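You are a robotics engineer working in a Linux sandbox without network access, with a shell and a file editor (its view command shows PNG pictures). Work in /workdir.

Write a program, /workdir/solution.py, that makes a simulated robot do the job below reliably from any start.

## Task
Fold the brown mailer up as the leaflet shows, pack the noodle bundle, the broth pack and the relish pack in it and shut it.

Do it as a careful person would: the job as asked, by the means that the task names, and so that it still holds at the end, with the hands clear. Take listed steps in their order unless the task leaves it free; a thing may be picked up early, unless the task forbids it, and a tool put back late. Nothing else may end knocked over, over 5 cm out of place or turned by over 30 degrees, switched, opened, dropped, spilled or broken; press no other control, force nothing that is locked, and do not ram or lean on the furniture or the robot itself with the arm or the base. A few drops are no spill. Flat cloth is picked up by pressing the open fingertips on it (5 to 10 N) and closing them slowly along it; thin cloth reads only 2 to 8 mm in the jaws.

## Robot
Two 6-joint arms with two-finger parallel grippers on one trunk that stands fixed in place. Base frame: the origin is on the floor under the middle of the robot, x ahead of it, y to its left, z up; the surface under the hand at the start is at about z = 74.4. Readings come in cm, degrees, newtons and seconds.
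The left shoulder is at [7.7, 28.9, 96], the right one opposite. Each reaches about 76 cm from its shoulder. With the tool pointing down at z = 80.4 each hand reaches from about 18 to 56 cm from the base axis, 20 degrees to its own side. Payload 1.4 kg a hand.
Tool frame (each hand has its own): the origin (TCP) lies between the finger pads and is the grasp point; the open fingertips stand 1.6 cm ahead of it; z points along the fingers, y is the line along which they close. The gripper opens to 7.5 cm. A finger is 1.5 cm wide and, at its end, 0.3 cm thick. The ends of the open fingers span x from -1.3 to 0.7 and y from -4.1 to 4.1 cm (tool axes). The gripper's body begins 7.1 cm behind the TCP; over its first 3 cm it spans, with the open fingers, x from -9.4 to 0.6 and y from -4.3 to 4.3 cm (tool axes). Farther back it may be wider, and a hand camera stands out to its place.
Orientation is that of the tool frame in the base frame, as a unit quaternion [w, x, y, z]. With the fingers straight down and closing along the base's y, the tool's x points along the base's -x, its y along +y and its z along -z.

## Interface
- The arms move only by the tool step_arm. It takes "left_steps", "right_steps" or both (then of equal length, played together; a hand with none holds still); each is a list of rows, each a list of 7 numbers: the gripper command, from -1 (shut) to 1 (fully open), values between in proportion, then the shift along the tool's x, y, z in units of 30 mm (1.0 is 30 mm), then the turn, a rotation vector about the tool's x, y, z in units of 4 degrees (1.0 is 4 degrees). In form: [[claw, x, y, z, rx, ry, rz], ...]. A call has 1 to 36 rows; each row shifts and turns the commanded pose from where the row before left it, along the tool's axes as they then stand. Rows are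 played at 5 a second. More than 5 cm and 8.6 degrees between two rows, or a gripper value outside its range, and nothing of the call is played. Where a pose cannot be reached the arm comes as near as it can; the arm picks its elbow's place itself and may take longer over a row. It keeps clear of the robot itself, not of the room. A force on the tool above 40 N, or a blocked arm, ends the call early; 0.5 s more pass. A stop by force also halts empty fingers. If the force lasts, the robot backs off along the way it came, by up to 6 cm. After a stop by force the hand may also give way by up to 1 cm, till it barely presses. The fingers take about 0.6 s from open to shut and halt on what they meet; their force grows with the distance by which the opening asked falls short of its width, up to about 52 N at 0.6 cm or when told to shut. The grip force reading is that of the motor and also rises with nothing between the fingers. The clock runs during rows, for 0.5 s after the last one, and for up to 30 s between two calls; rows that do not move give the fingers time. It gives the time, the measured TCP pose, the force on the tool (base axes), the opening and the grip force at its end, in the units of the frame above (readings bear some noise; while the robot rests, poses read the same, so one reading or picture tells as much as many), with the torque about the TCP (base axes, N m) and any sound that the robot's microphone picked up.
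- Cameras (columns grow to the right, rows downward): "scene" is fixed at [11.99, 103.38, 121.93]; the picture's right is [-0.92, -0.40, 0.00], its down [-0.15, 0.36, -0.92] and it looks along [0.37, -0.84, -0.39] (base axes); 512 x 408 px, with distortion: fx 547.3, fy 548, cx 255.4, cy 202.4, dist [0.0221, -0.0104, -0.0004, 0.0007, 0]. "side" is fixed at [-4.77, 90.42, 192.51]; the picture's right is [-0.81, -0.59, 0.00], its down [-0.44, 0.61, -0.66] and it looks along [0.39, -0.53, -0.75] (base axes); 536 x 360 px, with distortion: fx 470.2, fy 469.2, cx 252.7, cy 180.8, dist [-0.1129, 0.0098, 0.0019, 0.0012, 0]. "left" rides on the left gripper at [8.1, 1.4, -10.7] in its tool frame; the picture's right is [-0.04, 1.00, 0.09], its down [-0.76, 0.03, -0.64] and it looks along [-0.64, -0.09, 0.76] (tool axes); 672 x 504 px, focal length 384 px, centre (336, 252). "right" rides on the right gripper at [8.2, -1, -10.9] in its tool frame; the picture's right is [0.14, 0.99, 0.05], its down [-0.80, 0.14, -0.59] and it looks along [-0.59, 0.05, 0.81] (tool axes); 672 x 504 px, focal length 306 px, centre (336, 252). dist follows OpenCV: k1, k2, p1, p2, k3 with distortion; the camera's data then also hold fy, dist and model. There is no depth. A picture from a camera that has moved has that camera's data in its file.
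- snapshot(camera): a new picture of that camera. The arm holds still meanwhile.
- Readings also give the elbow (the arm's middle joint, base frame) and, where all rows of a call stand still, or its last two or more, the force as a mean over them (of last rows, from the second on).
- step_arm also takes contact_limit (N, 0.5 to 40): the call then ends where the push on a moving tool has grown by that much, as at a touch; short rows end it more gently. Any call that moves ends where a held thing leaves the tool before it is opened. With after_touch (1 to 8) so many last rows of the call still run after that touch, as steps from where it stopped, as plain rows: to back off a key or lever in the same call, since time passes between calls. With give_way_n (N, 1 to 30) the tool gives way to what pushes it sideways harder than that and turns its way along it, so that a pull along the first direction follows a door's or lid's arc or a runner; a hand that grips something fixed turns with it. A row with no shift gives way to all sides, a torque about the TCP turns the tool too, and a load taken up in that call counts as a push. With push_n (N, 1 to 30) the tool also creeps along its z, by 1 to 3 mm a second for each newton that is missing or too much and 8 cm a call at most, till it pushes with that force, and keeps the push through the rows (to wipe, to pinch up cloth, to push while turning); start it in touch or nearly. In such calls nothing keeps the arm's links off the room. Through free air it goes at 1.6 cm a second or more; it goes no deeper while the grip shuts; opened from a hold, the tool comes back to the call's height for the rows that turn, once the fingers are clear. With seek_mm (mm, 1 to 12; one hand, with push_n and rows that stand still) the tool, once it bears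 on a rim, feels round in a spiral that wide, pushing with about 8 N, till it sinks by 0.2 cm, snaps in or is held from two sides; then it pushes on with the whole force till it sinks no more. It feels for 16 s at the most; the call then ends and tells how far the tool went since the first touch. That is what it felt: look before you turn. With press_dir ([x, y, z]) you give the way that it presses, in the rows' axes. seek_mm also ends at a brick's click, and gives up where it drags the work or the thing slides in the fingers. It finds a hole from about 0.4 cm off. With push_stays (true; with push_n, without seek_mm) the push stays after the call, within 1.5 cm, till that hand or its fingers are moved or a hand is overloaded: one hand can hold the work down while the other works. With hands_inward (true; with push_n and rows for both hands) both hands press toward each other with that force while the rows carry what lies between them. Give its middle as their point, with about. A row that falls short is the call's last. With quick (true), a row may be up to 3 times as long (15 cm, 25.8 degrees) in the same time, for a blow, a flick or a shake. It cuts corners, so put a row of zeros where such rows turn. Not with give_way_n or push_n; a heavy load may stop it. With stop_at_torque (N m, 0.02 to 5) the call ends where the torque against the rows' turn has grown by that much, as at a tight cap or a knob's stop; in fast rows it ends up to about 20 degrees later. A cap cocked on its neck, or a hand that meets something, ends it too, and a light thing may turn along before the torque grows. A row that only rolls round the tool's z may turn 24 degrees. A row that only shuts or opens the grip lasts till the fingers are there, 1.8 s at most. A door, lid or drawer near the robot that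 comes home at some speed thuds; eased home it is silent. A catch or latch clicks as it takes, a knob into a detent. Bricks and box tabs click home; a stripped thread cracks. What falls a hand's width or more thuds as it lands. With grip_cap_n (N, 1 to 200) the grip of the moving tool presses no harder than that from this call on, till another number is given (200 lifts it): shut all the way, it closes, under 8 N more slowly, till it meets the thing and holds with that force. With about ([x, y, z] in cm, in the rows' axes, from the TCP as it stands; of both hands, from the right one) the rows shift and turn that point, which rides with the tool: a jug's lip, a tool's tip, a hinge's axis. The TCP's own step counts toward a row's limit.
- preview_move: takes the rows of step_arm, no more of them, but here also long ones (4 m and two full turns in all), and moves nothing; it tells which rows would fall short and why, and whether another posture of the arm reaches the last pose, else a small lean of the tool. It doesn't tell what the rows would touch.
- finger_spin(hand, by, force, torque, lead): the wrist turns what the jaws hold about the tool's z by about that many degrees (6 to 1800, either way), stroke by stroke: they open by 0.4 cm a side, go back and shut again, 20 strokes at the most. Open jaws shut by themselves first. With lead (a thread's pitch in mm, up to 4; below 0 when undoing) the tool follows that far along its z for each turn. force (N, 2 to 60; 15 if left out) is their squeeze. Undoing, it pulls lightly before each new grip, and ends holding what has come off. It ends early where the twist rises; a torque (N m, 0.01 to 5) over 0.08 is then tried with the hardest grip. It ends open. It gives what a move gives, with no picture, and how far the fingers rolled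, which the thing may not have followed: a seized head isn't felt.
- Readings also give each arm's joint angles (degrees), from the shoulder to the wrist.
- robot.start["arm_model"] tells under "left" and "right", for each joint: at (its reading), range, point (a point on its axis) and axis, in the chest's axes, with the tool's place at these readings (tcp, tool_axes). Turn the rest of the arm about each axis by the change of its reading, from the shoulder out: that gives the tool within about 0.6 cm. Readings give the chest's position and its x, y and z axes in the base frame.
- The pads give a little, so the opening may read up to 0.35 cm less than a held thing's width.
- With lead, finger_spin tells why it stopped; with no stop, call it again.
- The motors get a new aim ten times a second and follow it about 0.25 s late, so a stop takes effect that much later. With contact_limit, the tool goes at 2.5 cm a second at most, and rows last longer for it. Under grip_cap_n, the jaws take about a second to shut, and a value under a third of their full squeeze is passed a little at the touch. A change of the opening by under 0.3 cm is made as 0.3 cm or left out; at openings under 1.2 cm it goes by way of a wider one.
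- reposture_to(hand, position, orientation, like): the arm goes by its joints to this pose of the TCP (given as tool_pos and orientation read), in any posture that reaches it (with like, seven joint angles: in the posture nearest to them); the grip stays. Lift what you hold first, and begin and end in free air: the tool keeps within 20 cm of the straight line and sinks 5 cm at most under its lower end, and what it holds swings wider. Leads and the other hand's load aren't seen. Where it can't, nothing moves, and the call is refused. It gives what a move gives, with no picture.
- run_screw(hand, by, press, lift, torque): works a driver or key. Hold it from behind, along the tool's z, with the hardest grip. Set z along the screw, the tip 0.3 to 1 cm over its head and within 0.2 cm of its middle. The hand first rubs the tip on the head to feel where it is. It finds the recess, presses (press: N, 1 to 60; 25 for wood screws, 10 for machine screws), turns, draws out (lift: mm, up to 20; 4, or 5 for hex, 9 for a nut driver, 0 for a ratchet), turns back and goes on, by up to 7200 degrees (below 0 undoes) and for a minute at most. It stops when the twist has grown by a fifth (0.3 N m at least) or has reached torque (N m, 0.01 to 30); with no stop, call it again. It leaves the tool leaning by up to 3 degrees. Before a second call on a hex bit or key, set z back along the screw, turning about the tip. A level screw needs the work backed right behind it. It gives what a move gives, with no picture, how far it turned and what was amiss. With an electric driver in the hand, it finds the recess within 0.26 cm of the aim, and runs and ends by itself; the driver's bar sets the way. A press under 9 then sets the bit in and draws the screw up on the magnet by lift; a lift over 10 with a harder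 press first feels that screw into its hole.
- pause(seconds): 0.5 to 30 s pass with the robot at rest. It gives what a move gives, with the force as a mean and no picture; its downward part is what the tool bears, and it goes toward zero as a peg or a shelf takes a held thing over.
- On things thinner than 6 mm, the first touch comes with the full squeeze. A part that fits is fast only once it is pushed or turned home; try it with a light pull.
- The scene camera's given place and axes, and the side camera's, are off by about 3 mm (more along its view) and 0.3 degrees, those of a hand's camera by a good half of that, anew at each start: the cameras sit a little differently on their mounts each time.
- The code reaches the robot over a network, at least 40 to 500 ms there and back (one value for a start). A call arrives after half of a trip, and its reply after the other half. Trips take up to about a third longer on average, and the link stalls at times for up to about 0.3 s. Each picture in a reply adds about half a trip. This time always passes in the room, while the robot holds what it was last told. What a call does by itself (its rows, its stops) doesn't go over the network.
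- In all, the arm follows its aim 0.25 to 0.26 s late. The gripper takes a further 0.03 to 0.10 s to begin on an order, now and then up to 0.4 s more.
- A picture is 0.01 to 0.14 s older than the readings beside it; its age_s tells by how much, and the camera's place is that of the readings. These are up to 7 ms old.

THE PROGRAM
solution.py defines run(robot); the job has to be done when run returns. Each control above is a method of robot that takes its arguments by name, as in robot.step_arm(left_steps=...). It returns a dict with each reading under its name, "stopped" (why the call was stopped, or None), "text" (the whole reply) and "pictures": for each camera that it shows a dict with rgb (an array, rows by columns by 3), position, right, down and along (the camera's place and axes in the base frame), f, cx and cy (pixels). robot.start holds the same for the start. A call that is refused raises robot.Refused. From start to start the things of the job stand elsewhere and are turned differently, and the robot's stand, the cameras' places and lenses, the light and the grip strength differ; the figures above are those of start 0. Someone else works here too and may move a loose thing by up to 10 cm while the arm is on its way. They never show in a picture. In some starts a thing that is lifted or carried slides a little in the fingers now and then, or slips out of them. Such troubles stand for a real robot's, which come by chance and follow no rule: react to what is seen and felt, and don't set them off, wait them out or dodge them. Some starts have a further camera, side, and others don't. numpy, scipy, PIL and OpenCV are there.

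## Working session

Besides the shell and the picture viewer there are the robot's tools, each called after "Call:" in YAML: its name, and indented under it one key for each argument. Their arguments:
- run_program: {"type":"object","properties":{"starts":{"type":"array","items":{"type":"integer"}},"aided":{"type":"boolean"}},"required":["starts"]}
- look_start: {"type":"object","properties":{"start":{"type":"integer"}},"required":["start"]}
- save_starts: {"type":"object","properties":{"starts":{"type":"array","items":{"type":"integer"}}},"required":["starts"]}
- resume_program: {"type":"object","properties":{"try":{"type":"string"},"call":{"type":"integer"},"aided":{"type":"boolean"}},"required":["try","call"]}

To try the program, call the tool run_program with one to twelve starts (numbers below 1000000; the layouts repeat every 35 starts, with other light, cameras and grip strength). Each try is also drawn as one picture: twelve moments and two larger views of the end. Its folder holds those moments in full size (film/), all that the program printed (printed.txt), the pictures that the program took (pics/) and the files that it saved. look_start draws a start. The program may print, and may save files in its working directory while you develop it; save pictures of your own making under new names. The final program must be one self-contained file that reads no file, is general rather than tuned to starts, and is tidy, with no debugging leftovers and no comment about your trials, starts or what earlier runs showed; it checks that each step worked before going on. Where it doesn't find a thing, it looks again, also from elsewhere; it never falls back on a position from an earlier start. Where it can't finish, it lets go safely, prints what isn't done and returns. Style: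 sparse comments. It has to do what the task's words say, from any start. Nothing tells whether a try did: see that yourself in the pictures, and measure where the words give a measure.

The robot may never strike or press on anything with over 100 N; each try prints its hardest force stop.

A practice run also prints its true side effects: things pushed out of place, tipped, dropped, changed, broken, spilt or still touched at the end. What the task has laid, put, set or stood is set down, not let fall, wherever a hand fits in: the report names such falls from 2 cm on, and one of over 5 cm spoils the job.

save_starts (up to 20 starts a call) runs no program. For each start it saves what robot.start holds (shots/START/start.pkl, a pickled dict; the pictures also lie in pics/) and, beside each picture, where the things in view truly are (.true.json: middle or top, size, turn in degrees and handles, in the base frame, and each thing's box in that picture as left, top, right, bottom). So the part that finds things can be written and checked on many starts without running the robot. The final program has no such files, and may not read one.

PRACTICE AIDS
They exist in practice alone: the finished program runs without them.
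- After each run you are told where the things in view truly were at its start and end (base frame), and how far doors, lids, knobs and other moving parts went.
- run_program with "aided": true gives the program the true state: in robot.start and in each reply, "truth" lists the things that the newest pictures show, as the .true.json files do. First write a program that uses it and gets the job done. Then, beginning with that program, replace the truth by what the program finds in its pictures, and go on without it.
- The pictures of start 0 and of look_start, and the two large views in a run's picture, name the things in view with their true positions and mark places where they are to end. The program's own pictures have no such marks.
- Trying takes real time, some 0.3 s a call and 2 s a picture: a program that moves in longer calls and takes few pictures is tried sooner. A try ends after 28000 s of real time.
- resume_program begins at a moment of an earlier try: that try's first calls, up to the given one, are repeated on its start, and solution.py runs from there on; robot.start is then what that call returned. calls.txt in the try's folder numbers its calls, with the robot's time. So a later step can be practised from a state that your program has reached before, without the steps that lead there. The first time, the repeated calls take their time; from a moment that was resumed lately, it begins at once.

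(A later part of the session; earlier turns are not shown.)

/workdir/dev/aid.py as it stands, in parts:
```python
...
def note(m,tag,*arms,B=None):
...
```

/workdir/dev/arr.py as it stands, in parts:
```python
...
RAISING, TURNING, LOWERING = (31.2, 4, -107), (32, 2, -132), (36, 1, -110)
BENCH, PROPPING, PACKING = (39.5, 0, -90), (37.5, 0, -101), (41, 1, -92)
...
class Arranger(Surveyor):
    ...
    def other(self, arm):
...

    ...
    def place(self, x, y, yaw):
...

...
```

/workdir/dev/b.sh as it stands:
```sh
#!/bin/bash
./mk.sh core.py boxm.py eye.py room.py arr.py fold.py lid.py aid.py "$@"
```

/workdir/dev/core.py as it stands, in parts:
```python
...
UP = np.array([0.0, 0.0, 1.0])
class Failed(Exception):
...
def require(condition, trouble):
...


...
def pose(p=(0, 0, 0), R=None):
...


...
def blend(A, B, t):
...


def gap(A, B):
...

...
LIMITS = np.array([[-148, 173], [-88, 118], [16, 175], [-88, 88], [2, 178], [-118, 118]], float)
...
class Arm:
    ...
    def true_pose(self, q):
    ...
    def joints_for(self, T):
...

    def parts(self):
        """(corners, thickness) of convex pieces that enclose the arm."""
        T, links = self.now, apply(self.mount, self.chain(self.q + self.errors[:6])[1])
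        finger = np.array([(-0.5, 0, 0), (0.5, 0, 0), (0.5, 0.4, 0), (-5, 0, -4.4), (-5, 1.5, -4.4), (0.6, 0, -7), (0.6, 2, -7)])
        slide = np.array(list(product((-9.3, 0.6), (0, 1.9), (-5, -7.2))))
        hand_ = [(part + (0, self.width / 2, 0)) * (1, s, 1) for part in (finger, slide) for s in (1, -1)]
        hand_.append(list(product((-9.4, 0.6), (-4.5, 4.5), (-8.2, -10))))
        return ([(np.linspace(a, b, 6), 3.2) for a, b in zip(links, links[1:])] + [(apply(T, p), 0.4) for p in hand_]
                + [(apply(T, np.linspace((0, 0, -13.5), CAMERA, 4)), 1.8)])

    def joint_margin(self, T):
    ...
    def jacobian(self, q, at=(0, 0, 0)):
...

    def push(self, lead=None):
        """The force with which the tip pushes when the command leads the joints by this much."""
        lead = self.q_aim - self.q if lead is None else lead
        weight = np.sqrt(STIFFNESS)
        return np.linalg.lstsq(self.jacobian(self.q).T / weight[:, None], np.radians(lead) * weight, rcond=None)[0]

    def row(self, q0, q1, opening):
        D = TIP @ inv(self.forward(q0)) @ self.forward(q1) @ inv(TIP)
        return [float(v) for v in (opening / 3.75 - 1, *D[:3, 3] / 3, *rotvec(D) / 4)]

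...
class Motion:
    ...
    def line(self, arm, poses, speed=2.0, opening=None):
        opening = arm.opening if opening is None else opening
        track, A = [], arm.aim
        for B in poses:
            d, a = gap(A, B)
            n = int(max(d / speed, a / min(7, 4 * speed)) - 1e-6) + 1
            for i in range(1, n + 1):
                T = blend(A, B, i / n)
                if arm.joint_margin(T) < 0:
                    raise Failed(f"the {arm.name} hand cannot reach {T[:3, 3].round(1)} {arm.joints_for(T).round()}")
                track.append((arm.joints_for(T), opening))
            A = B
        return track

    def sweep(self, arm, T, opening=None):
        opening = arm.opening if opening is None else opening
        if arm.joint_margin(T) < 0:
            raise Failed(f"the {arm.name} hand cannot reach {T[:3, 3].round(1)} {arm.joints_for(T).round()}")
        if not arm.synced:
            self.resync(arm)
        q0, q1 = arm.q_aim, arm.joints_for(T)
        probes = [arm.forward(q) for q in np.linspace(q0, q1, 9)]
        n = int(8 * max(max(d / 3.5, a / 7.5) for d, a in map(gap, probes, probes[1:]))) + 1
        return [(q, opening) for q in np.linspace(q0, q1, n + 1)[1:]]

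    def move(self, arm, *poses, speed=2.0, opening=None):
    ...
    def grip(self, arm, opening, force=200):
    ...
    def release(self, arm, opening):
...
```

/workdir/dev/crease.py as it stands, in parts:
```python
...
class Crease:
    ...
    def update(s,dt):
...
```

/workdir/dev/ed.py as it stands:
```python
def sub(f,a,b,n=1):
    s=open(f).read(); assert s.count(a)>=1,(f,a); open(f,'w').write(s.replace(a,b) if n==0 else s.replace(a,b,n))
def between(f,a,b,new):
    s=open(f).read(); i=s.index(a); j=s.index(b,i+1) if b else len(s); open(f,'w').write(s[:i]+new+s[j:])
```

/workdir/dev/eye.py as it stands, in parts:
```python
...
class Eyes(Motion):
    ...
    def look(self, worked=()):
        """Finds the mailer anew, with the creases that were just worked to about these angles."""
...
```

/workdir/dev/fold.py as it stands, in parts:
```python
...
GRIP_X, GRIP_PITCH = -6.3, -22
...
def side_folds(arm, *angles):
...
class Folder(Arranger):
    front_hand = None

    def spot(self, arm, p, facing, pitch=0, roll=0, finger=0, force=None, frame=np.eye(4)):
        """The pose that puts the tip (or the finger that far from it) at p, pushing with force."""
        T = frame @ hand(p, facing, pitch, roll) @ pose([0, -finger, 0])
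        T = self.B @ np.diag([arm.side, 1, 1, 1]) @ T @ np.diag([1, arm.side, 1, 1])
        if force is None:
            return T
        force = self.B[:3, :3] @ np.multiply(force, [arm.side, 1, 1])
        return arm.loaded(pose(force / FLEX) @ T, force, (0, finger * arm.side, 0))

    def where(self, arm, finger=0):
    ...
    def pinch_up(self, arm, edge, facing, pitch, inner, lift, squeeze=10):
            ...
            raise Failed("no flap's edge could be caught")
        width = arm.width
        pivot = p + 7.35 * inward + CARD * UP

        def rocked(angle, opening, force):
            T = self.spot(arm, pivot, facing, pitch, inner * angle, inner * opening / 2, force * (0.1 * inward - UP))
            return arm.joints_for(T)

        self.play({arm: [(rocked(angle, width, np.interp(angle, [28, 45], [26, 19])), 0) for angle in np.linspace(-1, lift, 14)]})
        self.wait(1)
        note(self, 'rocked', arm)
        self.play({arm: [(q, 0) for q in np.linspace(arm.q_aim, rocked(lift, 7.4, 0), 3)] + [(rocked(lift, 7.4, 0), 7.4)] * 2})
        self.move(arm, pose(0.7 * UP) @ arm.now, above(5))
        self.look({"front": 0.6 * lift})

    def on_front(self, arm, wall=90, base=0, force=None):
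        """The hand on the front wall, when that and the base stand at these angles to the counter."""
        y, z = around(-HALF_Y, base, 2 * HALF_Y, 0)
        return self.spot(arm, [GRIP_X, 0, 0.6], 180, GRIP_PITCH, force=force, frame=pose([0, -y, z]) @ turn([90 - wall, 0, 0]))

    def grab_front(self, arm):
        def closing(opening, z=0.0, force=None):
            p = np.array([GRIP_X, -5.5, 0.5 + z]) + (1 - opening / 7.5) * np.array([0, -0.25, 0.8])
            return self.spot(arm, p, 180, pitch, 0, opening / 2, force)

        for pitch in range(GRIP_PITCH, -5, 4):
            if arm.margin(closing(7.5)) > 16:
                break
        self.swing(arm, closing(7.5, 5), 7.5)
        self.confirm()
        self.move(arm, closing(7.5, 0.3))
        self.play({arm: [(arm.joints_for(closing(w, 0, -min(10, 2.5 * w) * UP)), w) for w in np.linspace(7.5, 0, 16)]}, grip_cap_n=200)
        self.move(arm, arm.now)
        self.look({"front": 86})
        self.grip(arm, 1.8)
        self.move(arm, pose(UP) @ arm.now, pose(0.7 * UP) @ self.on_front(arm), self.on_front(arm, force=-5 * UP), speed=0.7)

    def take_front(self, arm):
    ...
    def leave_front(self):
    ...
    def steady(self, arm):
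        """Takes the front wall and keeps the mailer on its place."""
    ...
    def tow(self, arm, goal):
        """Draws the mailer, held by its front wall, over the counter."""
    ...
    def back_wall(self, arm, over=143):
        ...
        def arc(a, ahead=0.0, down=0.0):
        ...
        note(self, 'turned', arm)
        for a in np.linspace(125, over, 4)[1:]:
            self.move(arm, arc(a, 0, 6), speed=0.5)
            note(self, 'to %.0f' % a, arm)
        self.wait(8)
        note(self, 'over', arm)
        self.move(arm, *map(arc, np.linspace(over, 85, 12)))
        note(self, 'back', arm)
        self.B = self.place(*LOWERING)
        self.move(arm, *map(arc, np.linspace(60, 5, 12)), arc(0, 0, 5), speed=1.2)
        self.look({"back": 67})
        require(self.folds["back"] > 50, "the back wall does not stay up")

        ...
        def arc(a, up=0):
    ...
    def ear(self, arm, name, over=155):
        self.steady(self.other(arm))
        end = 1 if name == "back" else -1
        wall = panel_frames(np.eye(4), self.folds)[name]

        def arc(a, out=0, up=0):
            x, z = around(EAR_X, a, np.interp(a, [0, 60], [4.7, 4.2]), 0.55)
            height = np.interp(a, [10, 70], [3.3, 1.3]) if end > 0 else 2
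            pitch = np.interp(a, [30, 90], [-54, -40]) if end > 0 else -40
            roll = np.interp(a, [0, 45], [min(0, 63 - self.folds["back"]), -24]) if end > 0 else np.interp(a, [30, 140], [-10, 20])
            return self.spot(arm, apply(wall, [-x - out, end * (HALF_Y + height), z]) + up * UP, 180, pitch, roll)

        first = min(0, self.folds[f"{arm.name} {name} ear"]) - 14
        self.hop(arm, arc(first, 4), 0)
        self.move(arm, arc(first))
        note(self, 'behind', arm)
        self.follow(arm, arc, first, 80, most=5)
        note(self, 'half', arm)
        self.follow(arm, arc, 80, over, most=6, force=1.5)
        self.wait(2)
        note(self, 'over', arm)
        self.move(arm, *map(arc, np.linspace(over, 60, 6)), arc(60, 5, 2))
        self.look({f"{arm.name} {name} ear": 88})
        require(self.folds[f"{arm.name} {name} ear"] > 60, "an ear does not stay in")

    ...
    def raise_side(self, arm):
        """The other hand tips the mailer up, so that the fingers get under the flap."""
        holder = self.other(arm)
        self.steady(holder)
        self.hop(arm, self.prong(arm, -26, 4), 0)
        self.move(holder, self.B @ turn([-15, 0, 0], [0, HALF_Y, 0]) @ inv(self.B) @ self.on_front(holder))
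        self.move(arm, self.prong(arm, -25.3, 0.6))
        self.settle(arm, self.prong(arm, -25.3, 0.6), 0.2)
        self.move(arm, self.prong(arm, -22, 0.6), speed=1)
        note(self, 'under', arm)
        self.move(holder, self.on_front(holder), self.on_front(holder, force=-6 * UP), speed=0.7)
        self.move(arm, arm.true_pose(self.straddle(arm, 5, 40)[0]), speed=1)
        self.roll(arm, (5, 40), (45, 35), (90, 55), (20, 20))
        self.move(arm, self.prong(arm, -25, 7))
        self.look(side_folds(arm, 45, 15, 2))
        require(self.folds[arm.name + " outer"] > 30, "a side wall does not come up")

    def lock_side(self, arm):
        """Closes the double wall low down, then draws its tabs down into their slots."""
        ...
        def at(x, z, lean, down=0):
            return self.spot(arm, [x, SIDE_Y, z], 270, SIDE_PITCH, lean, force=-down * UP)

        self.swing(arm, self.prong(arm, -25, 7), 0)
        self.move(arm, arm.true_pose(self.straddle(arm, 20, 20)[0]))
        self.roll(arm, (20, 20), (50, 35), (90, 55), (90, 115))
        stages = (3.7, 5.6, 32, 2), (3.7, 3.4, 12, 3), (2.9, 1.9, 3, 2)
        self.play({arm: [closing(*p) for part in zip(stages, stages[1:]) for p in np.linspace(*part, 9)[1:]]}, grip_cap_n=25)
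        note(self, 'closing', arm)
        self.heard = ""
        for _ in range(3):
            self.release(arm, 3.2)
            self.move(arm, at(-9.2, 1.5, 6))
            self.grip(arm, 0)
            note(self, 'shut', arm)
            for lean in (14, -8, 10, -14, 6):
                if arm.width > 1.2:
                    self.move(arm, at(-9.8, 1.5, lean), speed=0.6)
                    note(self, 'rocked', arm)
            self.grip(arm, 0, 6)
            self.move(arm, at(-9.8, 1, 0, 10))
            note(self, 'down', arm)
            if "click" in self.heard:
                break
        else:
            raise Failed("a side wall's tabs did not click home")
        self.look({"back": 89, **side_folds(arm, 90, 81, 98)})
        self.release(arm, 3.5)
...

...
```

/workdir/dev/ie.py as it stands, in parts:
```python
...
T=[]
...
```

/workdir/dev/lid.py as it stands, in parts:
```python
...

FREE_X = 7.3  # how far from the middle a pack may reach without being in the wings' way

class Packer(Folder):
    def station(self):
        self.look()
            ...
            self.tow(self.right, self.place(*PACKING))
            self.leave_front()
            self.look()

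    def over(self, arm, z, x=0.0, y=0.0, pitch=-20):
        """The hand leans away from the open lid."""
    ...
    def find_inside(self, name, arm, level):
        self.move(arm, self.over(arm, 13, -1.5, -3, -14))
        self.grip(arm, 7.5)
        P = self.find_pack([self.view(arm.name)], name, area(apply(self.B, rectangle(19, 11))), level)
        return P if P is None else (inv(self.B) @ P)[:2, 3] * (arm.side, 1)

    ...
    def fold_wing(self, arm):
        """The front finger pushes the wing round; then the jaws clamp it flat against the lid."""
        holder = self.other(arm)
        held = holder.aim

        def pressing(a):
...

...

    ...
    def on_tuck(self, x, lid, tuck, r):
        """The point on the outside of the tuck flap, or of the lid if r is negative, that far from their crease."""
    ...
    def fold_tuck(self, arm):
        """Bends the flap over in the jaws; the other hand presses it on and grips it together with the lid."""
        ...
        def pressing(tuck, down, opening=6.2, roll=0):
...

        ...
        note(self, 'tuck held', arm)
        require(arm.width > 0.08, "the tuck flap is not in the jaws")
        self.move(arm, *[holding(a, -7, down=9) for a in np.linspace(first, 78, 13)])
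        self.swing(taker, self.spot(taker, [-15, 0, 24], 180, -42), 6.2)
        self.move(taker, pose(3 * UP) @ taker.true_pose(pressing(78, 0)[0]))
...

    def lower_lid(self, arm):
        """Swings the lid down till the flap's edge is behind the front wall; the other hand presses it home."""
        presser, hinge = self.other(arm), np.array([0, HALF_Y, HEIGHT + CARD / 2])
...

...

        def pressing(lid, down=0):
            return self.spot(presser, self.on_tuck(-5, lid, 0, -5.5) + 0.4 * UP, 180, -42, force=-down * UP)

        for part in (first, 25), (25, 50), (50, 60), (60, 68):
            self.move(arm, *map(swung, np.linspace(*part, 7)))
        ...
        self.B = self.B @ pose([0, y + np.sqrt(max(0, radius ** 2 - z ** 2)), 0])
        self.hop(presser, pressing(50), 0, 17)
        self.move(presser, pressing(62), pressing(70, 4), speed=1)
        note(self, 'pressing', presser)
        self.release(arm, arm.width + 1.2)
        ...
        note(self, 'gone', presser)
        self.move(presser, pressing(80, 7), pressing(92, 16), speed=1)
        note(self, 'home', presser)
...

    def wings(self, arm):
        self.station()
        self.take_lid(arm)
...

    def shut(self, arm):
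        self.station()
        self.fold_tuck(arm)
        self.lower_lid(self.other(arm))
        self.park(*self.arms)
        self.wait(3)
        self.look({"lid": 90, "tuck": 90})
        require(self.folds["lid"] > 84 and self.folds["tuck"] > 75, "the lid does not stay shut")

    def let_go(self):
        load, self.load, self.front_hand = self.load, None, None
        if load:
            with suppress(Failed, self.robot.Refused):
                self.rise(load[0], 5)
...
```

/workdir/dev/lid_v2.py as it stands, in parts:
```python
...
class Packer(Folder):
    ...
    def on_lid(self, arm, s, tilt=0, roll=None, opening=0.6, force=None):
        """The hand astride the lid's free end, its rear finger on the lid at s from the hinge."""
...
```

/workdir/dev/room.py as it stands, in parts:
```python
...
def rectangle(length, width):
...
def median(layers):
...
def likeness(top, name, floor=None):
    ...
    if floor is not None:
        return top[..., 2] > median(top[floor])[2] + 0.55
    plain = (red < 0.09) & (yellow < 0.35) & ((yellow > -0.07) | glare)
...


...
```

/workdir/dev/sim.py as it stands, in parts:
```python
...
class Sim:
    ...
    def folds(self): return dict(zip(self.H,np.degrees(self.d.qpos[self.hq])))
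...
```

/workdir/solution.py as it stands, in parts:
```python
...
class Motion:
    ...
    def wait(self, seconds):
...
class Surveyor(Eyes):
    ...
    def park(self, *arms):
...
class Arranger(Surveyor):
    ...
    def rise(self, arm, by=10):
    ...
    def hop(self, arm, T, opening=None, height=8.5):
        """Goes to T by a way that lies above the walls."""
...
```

```bash
cd /workdir/dev; mkdir -p bak; cp core.py boxm.py eye.py room.py arr.py fold.py lid.py bak/; cat > /tmp/e.py <<'E'
from ed import *
between('core.py','    def push(self, lead=None):','    def row(self','')
sub('core.py','''    def parts(self):''','''    def reach(self, T):
        """Joint angles for T; a wrist at its stop leaves the hand a little askew."""
        q = self.joints_for(T).clip(*LIMITS.T)
        for _ in range(3 * (self.joint_margin(T) < 0)):
            q[:3] += np.degrees(np.linalg.pinv(self.jacobian(q)[:, :3]) @ (T - self.true_pose(q))[:3, 3])
            q = q.clip(*LIMITS.T)
        require(np.less(gap(T, self.true_pose(q)), (0.5, 8)).all(), f"the {self.name} hand cannot reach {T[:3, 3].round(1)}")
        return q

    def parts(self):''')
between('core.py','            for i in range(1, n + 1):\n                T = blend','            A = B\n','            track += [(arm.reach(blend(A, B, i / n)), opening) for i in range(1, n + 1)]\n')
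between('core.py','        if arm.joint_margin(T) < 0:\n            raise Failed(f"the {arm.name} hand cannot','        if not arm.synced:','')
sub('core.py','q0, q1 = arm.q_aim, arm.joints_for(T)','q0, q1 = arm.q_aim, arm.reach(T)')
# grip height
sub('fold.py','    front_hand = None\n\n','    front_hand, front_height = None, 0.6  # the hand that holds the front wall, and how high\n\n')
sub('fold.py','[GRIP_X, 0, 0.6], 180','[GRIP_X, 0, self.front_height], 180')
sub('fold.py','''        self.leave_front()
        if self.folds["front"] < 75:''','''        self.leave_front()
        self.front_height = 0.6
        if self.folds["front"] < 75:''')
sub('fold.py','self.on_front(arm, force=-5 * UP), speed=0.7)','self.on_front(arm, force=-8 * UP), speed=0.7)')
sub('fold.py','''in the jaws")
        self.front_hand = arm
''','''in the jaws")
        self.front_hand, self.front_height = arm, np.clip(self.where(arm)[2] + 0.1, 0.6, 2.5)
''')
between('fold.py','''        self.B = self.place(*LOWERING)
        self.move(arm, *map(arc, np.linspace(60''','        self.look({"back": 67})','''        way = [pose(UP) @ arc(65)]
        self.B = self.place(*LOWERING)
        self.move(arm, *way, pose(UP) @ arc(45), *map(arc, np.linspace(35, 5, 7)), arc(0, 0, 5), speed=1.2)
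''')
# locking
between('fold.py','''        self.heard = ""
        for _ in range(3):''','        self.look({"back": 89','''        self.folds.update(side_folds(arm, 90, 81, 98))
        for _ in range(3):
            self.release(arm, 3.2)
            self.move(arm, at(-9.2, 1.5, 6))
            self.grip(arm, 0)
            note(self, 'shut', arm)
            for lean in (14, -8, 10, -14, 6):
                if arm.width > 1.2:
                    self.move(arm, at(-9.8, 1.5, lean), speed=0.6)
                    note(self, 'rocked', arm)
            self.grip(arm, 0, 6)
            self.move(arm, at(-9.8, 1, 0, 10), speed=0.6)
            note(self, 'down', arm)
            if "click" in self.heard:
                break
        require("click" in self.heard, "a side wall's tabs did not click home")
''')
sub('fold.py','''"a side wall does not come up")
''','''"a side wall does not come up")
        self.heard = ""
''')
sub('fold.py','''        holder = self.other(arm)
        self.take_front(holder)
        self.tow(holder, self.place(*PROPPING))''','''        if "click" in self.heard:
            return self.look({"back": 89})
        holder = self.other(arm)
        self.take_front(holder)
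        self.tow(holder, self.place(*PROPPING))''')
sub('fold.py','''        self.steady(self.other(arm))
        self.lock_side(arm)
''','''        self.steady(self.other(arm))
        if "click" not in self.heard:
            self.lock_side(arm)
''')
# noodle
sub('lid.py','self.over(arm, 13, -1.5, -3, -14)','self.over(arm, 14, -4.5, -3, 0)')
sub('lid.py','rectangle(19, 11))), level)','rectangle(19, 11))), level + 0.6)')
sub('lid.py','FREE_X = 7.3','FREE_X = 7.15')
sub('room.py','''        return top[..., 2] > median(top[floor])[2] + 0.55''','''        return (top - median(top[floor])) @ (-0.5, 0, 1) > 0.33''')
E
python3 /tmp/e.py 2>&1 || PYTHONPATH=. python3 /tmp/e.py; grep -n "def reach" core.py; ./py ie.py 057_start3 057_start32 057_start28 060_start19 060_start24 060_start26 060_start9 | cut -c1-150; grep -h -B3 -A3 "heard" /workdir/runs/060_start2/log.txt | head -30 | cut -c1-170
```

```text
Traceback (most recent call last):
  File "/tmp/e.py", line 1, in <module>
    from ed import *
ModuleNotFoundError: No module named 'ed'
158:    def reach(self, T):
057_start3  [ 1.5 -0.1] 0.49 [ 2.  -0.1] 0.44 *in n[1.8 0.1 1. ]0/0 [[12.2, 3.9, 1.5]]
057_start3  [-0.   0.2] 0.60 [0.7 0. ] 0.54 *in n[0.5 0.2 1. ]0/0 [[12.2, 3.9, 1.5]]
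057_start32  [-0.5  0.2] 0.43 [-0.9 -0.1] 0.41 *in n[-0.4 -0.   1.1]-1/0 [[12.1, 3.9, 1.5]]
057_start28  [0.7 0.3] 0.69 [0.  0.1] 0.59 *in n[-0.3  0.3  1.1]-1/0 [[13.4, 4.3, 1.5]]
060_start19  [ 0.2 -0. ] 0.82 [-0.3 -0.1] 0.71 *in n[-0.5  0.1  1.1]0/0 [[12.8, 4.1, 1.6]]
060_start24  [-1.5  0. ] 0.55 [-1.9 -0.1] 0.56 *in n[-1.7  0.   1.1]0/0 [[12.1, 3.9, 1.7]]
060_start24  [-0.2  0.3] 0.69 [-0.7  0.1] 0.62 *in n[-0.3  0.3  1.1]-1/0 [[12.1, 3.9, 1.7]]
060_start26  [-0.3  0.1] 0.72 [-0.7 -0. ] 0.68 *in n[-0.5  0.2  1. ]0/0 [[12.4, 4.0, 1.5]]
060_start9  [ 0.8 -0.3] 0.78 [ 0.4 -0.4] 0.90 *in n[-0.2  0.1  1.1]0/0 [[13.7, 4.4, 1.5]]
060_start9  [-0.4  0. ] 0.78 [-0.7  0. ] 0.84 *in n[-1.3  0.6  1.1]1/0 [[13.7, 4.4, 1.5]]
closing t561 box[38.2,-0.3,73.6]-101/0 Li58 |l [-9. -1.7 2.1] F[1 0 0]
shut t565 box[38.1,-0.3,73.6]-101/0 Lo89 Lt84 Li83 |l [-9.4 -1.6 1.9] F[-5 -2 4] w1.95/45
rocked t567 box[37.8,0.1,73.7]-102/0 Lt68 Li108 Rw-0 |l [-9.9 -1.6 1.9] F[8 2 7] w1.27/50
  !! 569 heard: click, click
rocked t569 box[38.0,-0.3,73.7]-101/0 Lo90 Lt81 Li99 B89 |l [-9.9 -1.8 1.9] F[-6 -3 5] w0.97/40
down t572 box[37.9,-0.3,73.6]-101/0 F87 |l [-10.1 -2.4 0.5] F[ 1 -1 9] w0.87/5
*lock_side e(-0.0,0.0,0) t572 box[37.9,-0.3,73.6]-101/0
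--
closing t635 box[40.4,-0.1,73.6]-89/0 Ri57 |r [ 8.8 -1.6 2.1] F[ 1 -1 2]
shut t639 box[40.4,-0.1,73.6]-89/0 Ro89 Rt90 Ri75 |r [ 9.1 -1.5 2. ] F[ 3 -1 6] w2.13/41
rocked t640 box[40.5,-0.1,73.7]-89/1 Rt73 Ri100 B91 |r [ 9.5 -1.5 1.9] F[-5 0 8] w1.56/49
  !! 643 heard: click, click
rocked t643 box[40.6,-0.1,73.7]-89/1 Ro90 Rt82 Ri99 B89 |r [ 9.7 -1.5 2.1] F[ 7 -3 3] w0.94/51
  !! 646 stopped in row 3 (right hand): the force on the tool passed its limit at 40 N (the readings are from after the stop); the commanded pose is now the measured one
Trouble: a hand met too much resistance
```

```bash
cd /workdir/dev; cat > /tmp/e.py <<'E'
from ed import *
between('lid.py','''        def pressing(lid, down=0):''','        for part in (first, 25)','')
sub('lid.py','''    def lower_lid(self, arm):''','''    def on_lid(self, arm, lid, down=0):
        return self.spot(arm, self.on_tuck(-5, lid, 0, -5.5) + 0.4 * UP, 180, -42, force=-down * UP)

    def lower_lid(self, arm):''')
sub('lid.py','the other hand presses it home."""','the other hand keeps it down."""')
sub('lid.py','''        self.hop(presser, pressing(50), 0, 17)
        self.move(presser, pressing(62), pressing(70, 4), speed=1)
''','''        self.hop(presser, self.on_lid(presser, 50), 0, 17)
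        self.move(presser, self.on_lid(presser, 62), self.on_lid(presser, 70, 4), speed=1)
        self.folds["lid"] = 70
''')
between('lid.py','''        self.move(presser, pressing(80, 7)''','\n    def wings','')
between('lid.py','''    def shut(self, arm):''','        self.park(*self.arms)\n        self.wait(3)','''    def shut(self, arm):
        again = self.folds["lid"] > 65
        if again:
            self.hop(arm, self.on_lid(arm, 55), 0, 17)
        else:
            self.station()
            self.fold_tuck(arm)
            self.lower_lid(self.other(arm))
        self.move(arm, self.on_lid(arm, 80, 7), self.on_lid(arm, 92, 24 if again else 16), speed=1)
        note(self, 'home', arm)
        self.rise(arm, 6)
        self.look({"lid": 90, "tuck": 90})
''')
sub('fold.py','np.linspace(-1, lift, 14)','np.linspace(-1, lift, 20)')
E
PYTHONPATH=. python3 /tmp/e.py; sed -n '/def on_lid/,/def let_go/p' lid.py | grep -v note; ./b.sh t3.py; cat cfg.txt; python3 -m py_compile ../solution.py
```

```text
    def on_lid(self, arm, lid, down=0):
        return self.spot(arm, self.on_tuck(-5, lid, 0, -5.5) + 0.4 * UP, 180, -42, force=-down * UP)

    def lower_lid(self, arm):
        """Swings the lid down till the flap's edge is behind the front wall; the other hand keeps it down."""
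        presser, hinge = self.other(arm), np.array([0, HALF_Y, HEIGHT + CARD / 2])
        _, y, z = self.where(arm, arm.width / 2) - hinge
        first, radius, held = np.degrees(np.arctan2(CARD / 2 - y, z)), np.hypot(y, z), inv(self.B) @ arm.now

        def swung(lid):
            force = self.B[:3, :3] @ apply(turn([lid, 0, 0]), [0, -np.interp(lid, [30, 66], [0.5, 2.5]), np.interp(lid, [30, 55], [-6, -4])])
            return arm.loaded(self.B @ turn([lid - first, 0, 0], hinge) @ held, force)

        for part in (first, 25), (25, 50), (50, 60), (60, 68):
            self.move(arm, *map(swung, np.linspace(*part, 7)))
        _, y, z = self.where(arm, arm.width / 2) - hinge
        self.B = self.B @ pose([0, y + np.sqrt(max(0, radius ** 2 - z ** 2)), 0])
        self.hop(presser, self.on_lid(presser, 50), 0, 17)
        self.move(presser, self.on_lid(presser, 62), self.on_lid(presser, 70, 4), speed=1)
        self.folds["lid"] = 70
        self.release(arm, arm.width + 1.2)
        self.move(arm, arm.now, self.B @ pose([-arm.side * 2, -2, 1.5]) @ inv(self.B) @ arm.now,
                  self.spot(arm, [-16, -8, 14], 180, -42, -30))

    def wings(self, arm):
        self.station()
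        self.take_lid(arm)
        self.fold_wing(self.other(arm))
        self.fold_wing(arm)
        self.leave_lid(arm)

    def shut(self, arm):
        again = self.folds["lid"] > 65
        if again:
            self.hop(arm, self.on_lid(arm, 55), 0, 17)
        else:
            self.station()
            self.fold_tuck(arm)
            self.lower_lid(self.other(arm))
        self.move(arm, self.on_lid(arm, 80, 7), self.on_lid(arm, 92, 24 if again else 16), speed=1)
        self.rise(arm, 6)
        self.look({"lid": 90, "tuck": 90})
        self.park(*self.arms)
        self.wait(3)
        self.look({"lid": 90, "tuck": 90})
        require(self.folds["lid"] > 84 and self.folds["tuck"] > 75, "the lid does not stay shut")

    def let_go(self):
-
do(1)
```

Call:
run_program:
  starts: [0,5,6,8,10,11,12,14,15,16]
  aided: true

```text
start 0: the program ran to its end; ended at 1159 s after 805 calls; force stops 0; side effects: none; picture: runs/061_start0/film.png
truly, at the start (base frame, cm): brown mailer middle [43.9, 5.0, 74.6], turned -100.0 degrees; noodle bundle middle [34.5, -29.9, 75.2], turned 96.0 degrees; brown mailer inside top [44.3, 4.9, 74.7], turned -100.0 degrees; broth pack middle [27.3, 27.5, 75.2], turned 77.0 degrees; relish pack middle [64.7, -17.4, 75.3], turned 162.0 degrees; brown mailer front wall middle [35.0, 6.5, 74.6], turned to 0.0 degrees (shut 90.0, open 0.0); brown mailer right inner wall middle [40.6, -15.2, 74.6], turned to 0.0 degrees (shut 90.0, open 0.0); brown mailer left front ear middle [37.2, 18.9, 74.6], turned to -0.0 degrees (shut 90.0, open 0.0); brown mailer right wall top middle [41.1, -11.8, 74.6], turned to 0.0 degrees (shut 90.0, open 0.0); brown mailer right outer wall middle [41.7, -8.3, 74.6],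 turned to -0.0 degrees (shut 90.0, open 0.0); brown mailer right front ear middle [33.1, -6.0, 74.6], turned to -0.0 degrees (shut 90.0, open 0.0); brown mailer left outer wall middle [46.2, 18.3, 74.6], turned to -0.0 degrees (shut 90.0, open 0.0); brown mailer left wall top middle [46.8, 21.7, 74.6], turned to 0.0 degrees (shut 90.0, open 0.0); brown mailer right back ear middle [50.6, -9.0, 74.6], turned to 0.0 degrees (shut 90.0, open 0.0); brown mailer left inner wall middle [47.3, 25.1, 74.6], turned to 0.0 degrees (shut 90.0, open 0.0); brown mailer back wall middle [52.9, 3.5, 74.6], turned to -0.0 degrees (shut 90.0, open 0.0)
truly, at the end (base frame, cm): brown mailer middle [41.6, 1.2, 74.6], turned -94.0 degrees; noodle bundle middle [41.6, 0.5, 75.5], turned -93.0 degrees; brown mailer inside top [41.9, 1.2, 74.7], turned -94.0 degrees; broth pack middle [41.3, 1.7, 77.0], turned -93.0 degrees; relish pack middle [41.6, 0.0, 78.6], turned -94.0 degrees; brown mailer left wall top middle [42.2, 11.2, 80.9], turned to 82.4 degrees (shut 90.0, open 0.0); brown mailer left front ear middle [38.9, 11.4, 77.6], turned to 89.5 degrees (shut 90.0, open 0.0); brown mailer right wall top middle [40.9, -8.8, 80.9], turned to 82.0 degrees (shut 90.0, open 0.0); brown mailer left outer wall middle [42.3, 11.5, 77.7], turned to 89.6 degrees (shut 90.0, open 0.0); brown mailer left inner wall middle [42.2, 10.8, 77.9], turned to 96.9 degrees (shut 90.0, open 0.0); brown mailer left lid wing middle [42.2, 9.8, 78.4], turned to 103.3 degrees (shut 90.0, open 0.0); brown mailer right front ear middle [37.5, -8.6, 77.6], turned to 89.5 degrees (shut 90.0, open 0.0); brown mailer right outer wall middle [40.8, -9.1, 77.7], turned to 89.6 degrees (shut 90.0, open 0.0); brown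 mailer right inner wall middle [40.9, -8.4, 77.9], turned to 97.3 degrees (shut 90.0, open 0.0); brown mailer left back ear middle [45.4, 11.0, 77.5], turned to 89.5 degrees (shut 90.0, open 0.0); brown mailer right lid wing middle [41.0, -7.5, 78.4], turned to 102.8 degrees (shut 90.0, open 0.0)
truly, parts that move: brown mailer front wall turns from 90 (shut) to 0 (open) degrees: 0 at the start, -20 to 144.8 on the way, 89.2 at the end; brown mailer right inner wall turns from 90 (shut) to 0 (open) degrees: 0 at the start, 0 to 107.3 on the way, 97.3 at the end; brown mailer left front ear turns from 90 (shut) to 0 (open) degrees: -0 at the start, -23.4 to 155.6 on the way, 89.5 at the end; brown mailer right wall top turns from 90 (shut) to 0 (open) degrees: 0 at the start, 0 to 99.2 on the way, 82 at the end; brown mailer right outer wall turns from 90 (shut) to 0 (open) degrees: -0 at the start, -1.5 to 90.4 on the way, 89.6 at the end; brown mailer right front ear turns from 90 (shut) to 0 (open) degrees: -0 at the start, -23.4 to 156.8 on the way, 89.5 at the end; brown mailer left outer wall turns from 90 (shut) to 0 (open) degrees: -0 at the start, -1 to 90.4 on the way, 89.6 at the end; brown mailer left wall top turns from 90 (shut) to 0 (open) degrees: 0 at the start, 0 to 99.1 on the way, 82.4 at the end

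start 5: the program ran to its end; ended at 1106 s after 769 calls; force stops 0; side effects: none; picture: runs/061_start5/film.png
truly, at the start (base frame, cm): brown mailer middle [29.5, 2.0, 74.2], turned -97.0 degrees; noodle bundle middle [37.7, 41.6, 75.0], turned -160.0 degrees; brown mailer inside top [29.9, 2.0, 74.4], turned -97.0 degrees; broth pack middle [29.2, -31.8, 75.0], turned -46.0 degrees; relish pack middle [41.9, -32.8, 74.9], turned 116.0 degrees; brown mailer left outer wall middle [31.0, 15.4, 74.2], turned to -0.0 degrees (shut 90.0, open 0.0); brown mailer left wall top middle [31.4, 18.9, 74.2], turned to 0.0 degrees (shut 90.0, open 0.0); brown mailer right back ear middle [36.9, -11.5, 74.2], turned to 0.0 degrees (shut 90.0, open 0.0); brown mailer left inner wall middle [31.8, 22.3, 74.2], turned to 0.0 degrees (shut 90.0, open 0.0); brown mailer right wall top middle [27.5, -14.9, 74.2], turned to 0.0 degrees (shut 90.0, open 0.0); brown mailer left front ear middle [22.0, 15.6, 74.2], turned to -0.0 degrees (shut 90.0, open 0.0); brown mailer left back ear middle [39.8, 13.5, 74.2], turned to 0.0 degrees (shut 90.0, open 0.0); brown mailer right inner wall middle [27.1, -18.3, 74.2], turned to 0.0 degrees (shut 90.0, open 0.0); brown mailer right outer wall middle [27.9, -11.4, 74.2], turned to -0.0 degrees (shut 90.0, open 0.0); brown mailer right lid wing middle [46.0, -11.5, 74.2], turned to 0.0 degrees (shut 90.0, open 0.0); brown mailer front wall middle [20.5, 3.0, 74.2], turned to -0.0 degrees (shut 90.0, open 0.0)
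truly, at the end (base frame, cm): brown mailer middle [42.0, 2.2, 74.2], turned -94.0 degrees; noodle bundle middle [41.6, 3.4, 75.3], turned 87.0 degrees; brown mailer inside top [42.4, 2.2, 74.4], turned -94.0 degrees; broth pack middle [41.3, 1.8, 77.0], turned 87.0 degrees; relish pack middle [41.3, 1.4, 78.7], turned -94.0 degrees; brown mailer left wall top middle [42.6, 12.2, 80.6], turned to 80.1 degrees (shut 90.0, open 0.0); brown mailer left front ear middle [39.3, 12.4, 77.3], turned to 89.5 degrees (shut 90.0, open 0.0); brown mailer left outer wall middle [42.7, 12.5, 77.4], turned to 89.6 degrees (shut 90.0, open 0.0); brown mailer left inner wall middle [42.6, 11.8, 77.6], turned to 99.1 degrees (shut 90.0, open 0.0); brown mailer left lid wing middle [42.6, 10.8, 78.0], turned to 103.3 degrees (shut 90.0, open 0.0); brown mailer right wall top middle [41.4, -7.8, 80.6], turned to 80.6 degrees (shut 90.0, open 0.0); brown mailer left back ear middle [45.9, 12.0, 77.2], turned to 89.5 degrees (shut 90.0, open 0.0); brown mailer right front ear middle [38.1, -7.6, 77.3], turned to 89.5 degrees (shut 90.0, open 0.0); brown mailer right outer wall middle [41.3, -8.1, 77.4], turned to 89.6 degrees (shut 90.0, open 0.0); brown mailer right inner wall middle [41.4, -7.4, 77.6], turned to 98.6 degrees (shut 90.0, open 0.0); brown mailer right lid wing middle [41.5, -6.5, 78.0], turned to 102.8 degrees (shut 90.0, open 0.0)
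truly, parts that move: brown mailer left outer wall turns from 90 (shut) to 0 (open) degrees: -0 at the start, -0.7 to 90.5 on the way, 89.6 at the end; brown mailer left wall top turns from 90 (shut) to 0 (open) degrees: 0 at the start, 0 to 98.9 on the way, 80.1 at the end; brown mailer right back ear turns from 90 (shut) to 0 (open) degrees: 0 at the start, -3.2 to 150.4 on the way, 89.5 at the end; brown mailer left inner wall turns from 90 (shut) to 0 (open) degrees: 0 at the start, 0 to 110.5 on the way, 99.1 at the end; brown mailer right wall top turns from 90 (shut) to 0 (open) degrees: 0 at the start, 0 to 98.6 on the way, 80.6 at the end; brown mailer left front ear turns from 90 (shut) to 0 (open) degrees: -0 at the start, -24.1 to 163.8 on the way, 89.5 at the end; brown mailer left back ear turns from 90 (shut) to 0 (open) degrees: 0 at the start, 0 to 149.9 on the way, 89.5 at the end; brown mailer right inner wall turns from 90 (shut) to 0 (open) degrees: 0 at the start, 0 to 104.7 on the way, 98.6 at the end

start 6: the program ran to its end; ended at 952 s after 682 calls; force stops 0; side effects: none; picture: runs/061_start6/film.png
truly, at the start (base frame, cm): brown mailer middle [42.8, 1.9, 74.2], turned -165.0 degrees; noodle bundle middle [56.4, 22.0, 74.8], turned 129.0 degrees; brown mailer inside top [42.9, 1.5, 74.3], turned -165.0 degrees; broth pack middle [54.5, -35.7, 74.8], turned 34.0 degrees; relish pack middle [33.7, -28.0, 74.8], turned -97.0 degrees; brown mailer right lid wing middle [36.3, -18.5, 74.2], turned to 0.0 degrees (shut 90.0, open 0.0); brown mailer right front ear middle [28.2, 7.2, 74.2], turned to -0.0 degrees (shut 90.0, open 0.0); brown mailer front wall middle [40.4, 10.6, 74.2], turned to 0.0 degrees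 (shut 90.0, open 0.0); brown mailer right back ear middle [32.9, -10.0, 74.2], turned to 0.0 degrees (shut 90.0, open 0.0); brown mailer lid middle [47.4, -15.4, 74.2], turned to -0.0 degrees (shut 90.0, open 0.0); brown mailer right outer wall middle [29.7, -1.6, 74.2], turned to -0.0 degrees (shut 90.0, open 0.0); brown mailer right wall top middle [26.4, -2.5, 74.2], turned to -0.0 degrees (shut 90.0, open 0.0); brown mailer tuck flap middle [49.7, -23.6, 74.2], turned to -0.0 degrees (shut 90.0, open 0.0); brown mailer back wall middle [45.1, -6.8, 74.2], turned to -0.0 degrees (shut 90.0, open 0.0); brown mailer right inner wall middle [23.1, -3.4, 74.2], turned to -0.0 degrees (shut 90.0, open 0.0); brown mailer left front ear middle [52.6, 13.8, 74.2], turned to -0.0 degrees (shut 90.0, open 0.0)
truly, at the end (base frame, cm): brown mailer middle [41.4, 0.7, 74.2], turned -94.0 degrees; noodle bundle middle [41.6, 1.6, 75.1], turned 85.0 degrees; brown mailer inside top [41.8, 0.7, 74.3], turned -94.0 degrees; broth pack middle [41.2, 0.2, 76.6], turned 88.0 degrees; brown mailer left wall top middle [42.1, 10.7, 80.5], turned to 80.6 degrees (shut 90.0, open 0.0); brown mailer left front ear middle [38.8, 10.9, 77.2], turned to 89.5 degrees (shut 90.0, open 0.0); brown mailer right wall top middle [40.8, -9.3, 80.5], turned to 80.7 degrees (shut 90.0, open 0.0); brown mailer left outer wall middle [42.1, 11.1, 77.3], turned to 89.6 degrees (shut 90.0, open 0.0); brown mailer left inner wall middle [42.1, 10.3, 77.5], turned to 98.7 degrees (shut 90.0, open 0.0); brown mailer right front ear middle [37.5, -9.0, 77.2], turned to 89.5 degrees (shut 90.0, open 0.0); brown mailer left lid wing middle [42.1, 9.4, 78.0], turned to 103.3 degrees (shut 90.0, open 0.0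); brown mailer right outer wall middle [40.8, -9.6, 77.3], turned to 89.6 degrees (shut 90.0, open 0.0); brown mailer right inner wall middle [40.8, -8.9, 77.5], turned to 98.5 degrees (shut 90.0, open 0.0); brown mailer left back ear middle [45.3, 10.5, 77.1], turned to 89.5 degrees (shut 90.0, open 0.0); brown mailer right back ear middle [44.0, -9.5, 77.1], turned to 89.5 degrees (shut 90.0, open 0.0); brown mailer front wall middle [35.5, 1.1, 77.3], turned to 89.2 degrees (shut 90.0, open 0.0)
truly, parts that move: brown mailer right lid wing turns from 90 (shut) to 0 (open) degrees: 0 at the start, -0.1 to 172 on the way, 102.8 at the end; brown mailer right front ear turns from 90 (shut) to 0 (open) degrees: -0 at the start, -23.5 to 151.9 on the way, 89.5 at the end; brown mailer front wall turns from 90 (shut) to 0 (open) degrees: 0 at the start, -19.9 to 144.8 on the way, 89.2 at the end; brown mailer right back ear turns from 90 (shut) to 0 (open) degrees: 0 at the start, -2.7 to 149.3 on the way, 89.5 at the end; brown mailer lid turns from 90 (shut) to 0 (open) degrees: -0 at the start, -3.4 to 91.1 on the way, 91.1 at the end; brown mailer right outer wall turns from 90 (shut) to 0 (open) degrees: -0 at the start, -1.3 to 90.4 on the way, 89.6 at the end; brown mailer right wall top turns from 90 (shut) to 0 (open) degrees: -0 at the start, -0 to 98.8 on the way, 80.7 at the end; brown mailer tuck flap turns from 90 (shut) to 0 (open) degrees: -0 at the start, -0 to 115.2 on the way, 88.5 at the end

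start 8: the program ran to its end; ended at 929 s after 692 calls; force stops 0; side effects: none; picture: runs/061_start8/film.png
truly, at the start (base frame, cm): brown mailer middle [45.0, 1.6, 74.0], turned -67.0 degrees; noodle bundle middle [41.6, -27.2, 74.7], turned -71.0 degrees; brown mailer inside top [45.4, 1.7, 74.2], turned -67.0 degrees; broth pack middle [40.5, 41.4, 74.7], turned 3.0 degrees; relish pack middle [53.6, -26.0, 74.6], turned 167.0 degrees; brown mailer left front ear middle [31.9, 9.7, 74.0], turned to -0.0 degrees (shut 90.0, open 0.0); brown mailer left wall top middle [38.4, 17.2, 74.0], turned to 0.0 degrees (shut 90.0, open 0.0); brown mailer left outer wall middle [39.7, 14.0, 74.0], turned to -0.0 degrees (shut 90.0, open 0.0); brown mailer left inner wall middle [37.0, 20.3, 74.0], turned to 0.0 degrees (shut 90.0, open 0.0); brown mailer front wall middle [36.7, -2.0, 74.0], turned to 0.0 degrees (shut 90.0, open 0.0); brown mailer left back ear middle [48.3, 16.7, 74.0], turned to 0.0 degrees (shut 90.0, open 0.0); brown mailer back wall middle [53.4, 5.1, 74.0], turned to -0.0 degrees (shut 90.0, open 0.0); brown mailer left lid wing middle [57.1, 19.2, 74.0], turned to 0.0 degrees (shut 90.0, open 0.0); brown mailer right front ear middle [41.7, -13.5, 74.0], turned to -0.0 degrees (shut 90.0, open 0.0); brown mailer right outer wall middle [50.3, -10.9, 74.0], turned to -0.0 degrees (shut 90.0, open 0.0); brown mailer lid middle [61.5, 8.6, 74.0], turned to -0.0 degrees (shut 90.0, open 0.0)
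truly, at the end (base frame, cm): brown mailer middle [41.4, 1.6, 74.0], turned -92.0 degrees; noodle bundle middle [41.4, 0.6, 75.0], turned 88.0 degrees; brown mailer inside top [41.8, 1.6, 74.2], turned -92.0 degrees; broth pack middle [41.2, 1.9, 76.7], turned -93.0 degrees; relish pack middle [41.5, 0.9, 78.3], turned -94.0 degrees; brown mailer left wall top middle [41.8, 11.6, 80.4], turned to 82.0 degrees (shut 90.0, open 0.0); brown mailer left front ear middle [38.5, 11.7, 77.1], turned to 89.5 degrees (shut 90.0, open 0.0); brown mailer left outer wall middle [41.8, 11.9, 77.2], turned to 89.6 degrees (shut 90.0, open 0.0); brown mailer left lid wing middle [41.4, 10.3, 78.9], turned to 103.3 degrees (shut 90.0, open 0.0); brown mailer left inner wall middle [41.8, 11.2, 77.3], turned to 97.3 degrees (shut 90.0, open 0.0); brown mailer right wall top middle [41.1, -8.4, 80.4], turned to 82.3 degrees (shut 90.0, open 0.0); brown mailer left back ear middle [45.0, 11.5, 77.0], turned to 89.5 degrees (shut 90.0, open 0.0); brown mailer right front ear middle [37.8, -8.3, 77.1], turned to 89.5 degrees (shut 90.0, open 0.0); brown mailer right outer wall middle [41.1, -8.7, 77.2], turned to 89.6 degrees (shut 90.0, open 0.0); brown mailer right lid wing middle [40.8, -7.0, 78.9], turned to 103.2 degrees (shut 90.0, open 0.0); brown mailer right inner wall middle [41.1, -8.0, 77.3], turned to 97.0 degrees (shut 90.0, open 0.0)
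truly, parts that move: brown mailer left front ear turns from 90 (shut) to 0 (open) degrees: -0 at the start, -27.9 to 151.6 on the way, 89.5 at the end; brown mailer left wall top turns from 90 (shut) to 0 (open) degrees: 0 at the start, 0 to 98.9 on the way, 82 at the end; brown mailer left outer wall turns from 90 (shut) to 0 (open) degrees: -0 at the start, -1.1 to 90.5 on the way, 89.6 at the end; brown mailer left inner wall turns from 90 (shut) to 0 (open) degrees: 0 at the start, 0 to 99.7 on the way, 97.3 at the end; brown mailer front wall turns from 90 (shut) to 0 (open) degrees: 0 at the start, -20.4 to 146.5 on the way, 89.1 at the end; brown mailer left back ear turns from 90 (shut) to 0 (open) degrees: 0 at the start, 0 to 150.6 on the way, 89.5 at the end; brown mailer back wall turns from 90 (shut) to 0 (open) degrees: -0 at the start, -0 to 138.4 on the way, 91 at the end; brown mailer left lid wing turns from 90 (shut) to 0 (open) degrees: 0 at the start, 0 to 172 on the way, 103.3 at the end

start 10: the program ran to its end; ended at 406 s after 302 calls; force stops 0; side effects: none; picture: runs/061_start10/film.png
truly, at the start (base frame, cm): brown mailer middle [43.1, -0.3, 73.7], turned -152.0 degrees; noodle bundle middle [33.2, -28.5, 74.4], turned 54.0 degrees; brown mailer inside top [43.3, -0.7, 73.9], turned -152.0 degrees; broth pack middle [63.0, -39.2, 74.3], turned -161.0 degrees; relish pack middle [42.8, 21.9, 74.4], turned -9.0 degrees; brown mailer right front ear middle [27.8, 1.5, 73.7], turned to -0.0 degrees (shut 90.0, open 0.0); brown mailer right inner wall middle [25.2, -10.1, 73.7], turned to -0.0 degrees (shut 90.0, open 0.0); brown mailer right back ear middle [36.3, -14.2, 73.7], turned to 0.0 degrees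 (shut 90.0, open 0.0); brown mailer right wall top middle [28.2, -8.4, 73.7], turned to -0.0 degrees (shut 90.0, open 0.0); brown mailer right outer wall middle [31.2, -6.8, 73.7], turned to -0.0 degrees (shut 90.0, open 0.0); brown mailer front wall middle [38.8, 7.6, 73.7], turned to 0.0 degrees (shut 90.0, open 0.0); brown mailer right lid wing middle [41.6, -21.7, 73.7], turned to 0.0 degrees (shut 90.0, open 0.0); brown mailer back wall middle [47.4, -8.3, 73.7], turned to -0.0 degrees (shut 90.0, open 0.0); brown mailer lid middle [51.7, -16.1, 73.7], turned to -0.0 degrees (shut 90.0, open 0.0); brown mailer left front ear middle [49.9, 13.5, 73.7], turned to -0.0 degrees (shut 90.0, open 0.0); brown mailer tuck flap middle [55.7, -23.6, 73.7], turned to -0.0 degrees (shut 90.0, open 0.0)
truly, at the end (base frame, cm): brown mailer middle [43.9, 2.8, 79.5], turned -110.0 degrees; noodle bundle middle [33.8, -45.6, 74.4], turned -29.0 degrees; brown mailer inside top [44.2, 2.7, 79.2], turned -110.0 degrees; broth pack middle [63.0, -39.2, 74.3], turned -161.0 degrees; relish pack middle [42.3, 44.2, 74.4], turned 22.0 degrees; brown mailer left front ear middle [43.6, 16.3, 86.0], turned to 0.3 degrees (shut 90.0, open 0.0); brown mailer right inner wall middle [37.3, -16.6, 79.6], turned to 1.0 degrees (shut 90.0, open 0.0); brown mailer right wall top middle [38.3, -13.3, 79.5], turned to 1.2 degrees (shut 90.0, open 0.0); brown mailer right front ear middle [35.0, -7.5, 85.8], turned to -1.6 degrees (shut 90.0, open 0.0); brown mailer left inner wall middle [50.8, 22.0, 79.6], turned to 0.0 degrees (shut 90.0, open 0.0); brown mailer left wall top middle [49.7, 18.7, 79.5], turned to 0.1 degrees (shut 90.0, open 0.0); brown mailer right outer wall middle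 [39.4, -10.0, 79.5], turned to 1.0 degrees (shut 90.0, open 0.0); brown mailer left outer wall middle [48.5, 15.5, 79.5], turned to 0.1 degrees (shut 90.0, open 0.0); brown mailer front wall middle [39.2, 4.4, 86.0], turned to -52.5 degrees (shut 90.0, open 0.0); brown mailer right back ear middle [44.4, -10.8, 73.8], turned to -1.9 degrees (shut 90.0, open 0.0); brown mailer right lid wing middle [53.4, -12.9, 73.9], turned to 1.2 degrees (shut 90.0, open 0.0)
truly, parts that move: brown mailer right front ear turns from 90 (shut) to 0 (open) degrees: -0 at the start, -1.7 to 1.5 on the way, -1.6 at the end; brown mailer right inner wall turns from 90 (shut) to 0 (open) degrees: -0 at the start, -0 to 1 on the way, 1 at the end; brown mailer right back ear turns from 90 (shut) to 0 (open) degrees: 0 at the start, -30.9 to 0.6 on the way, -1.9 at the end; brown mailer right wall top turns from 90 (shut) to 0 (open) degrees: -0 at the start, -0 to 1.3 on the way, 1.2 at the end; brown mailer right outer wall turns from 90 (shut) to 0 (open) degrees: -0 at the start, -1.8 to 3.7 on the way, 1 at the end; brown mailer front wall turns from 90 (shut) to 0 (open) degrees: 0 at the start, -104.9 to 88.5 on the way, -52.5 at the end; brown mailer right lid wing turns from 90 (shut) to 0 (open) degrees: 0 at the start, 0 to 2.9 on the way, 1.2 at the end; brown mailer back wall turns from 90 (shut) to 0 (open) degrees: -0 at the start, -0 to 147.5 on the way, 69.9 at the end

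start 11: the program ran to its end; ended at 549 s after 416 calls; force stops 1, the hardest at 45 N; side effects: none; picture: runs/061_start11/film.png
truly, at the start (base frame, cm): brown mailer middle [41.2, 6.5, 74.8], turned 135.0 degrees; noodle bundle middle [40.3, -30.3, 75.5], turned -85.0 degrees; brown mailer inside top [40.9, 6.2, 75.0], turned 135.0 degrees; broth pack middle [38.3, 29.8, 75.4], turned 24.0 degrees; relish pack middle [28.0, -33.9, 75.5], turned 33.0 degrees; brown mailer right back ear middle [25.9, 9.0, 74.8], turned to 0.0 degrees (shut 90.0, open 0.0); brown mailer tuck flap middle [22.6, -12.4, 74.8], turned to -0.0 degrees (shut 90.0, open 0.0); brown mailer left lid wing middle [36.7, -14.4, 74.8], turned to 0.0 degrees (shut 90.0, open 0.0); brown mailer right outer wall middle [31.5, 16.0, 74.8], turned to -0.0 degrees (shut 90.0, open 0.0); brown mailer lid middle [28.5, -6.3, 74.8], turned to -0.0 degrees (shut 90.0, open 0.0); brown mailer right wall top middle [29.1, 18.4, 74.8], turned to 0.0 degrees (shut 90.0, open 0.0); brown mailer right inner wall middle [26.6, 20.8, 74.8], turned to 0.0 degrees (shut 90.0, open 0.0); brown mailer right lid wing middle [20.3, 1.8, 74.8], turned to 0.0 degrees (shut 90.0, open 0.0); brown mailer back wall middle [34.8, 0.0, 74.8], turned to -0.0 degrees (shut 90.0, open 0.0); brown mailer left back ear middle [43.9, -8.7, 74.8], turned to 0.0 degrees (shut 90.0, open 0.0); brown mailer right front ear middle [38.4, 21.7, 74.8], turned to -0.0 degrees (shut 90.0, open 0.0)
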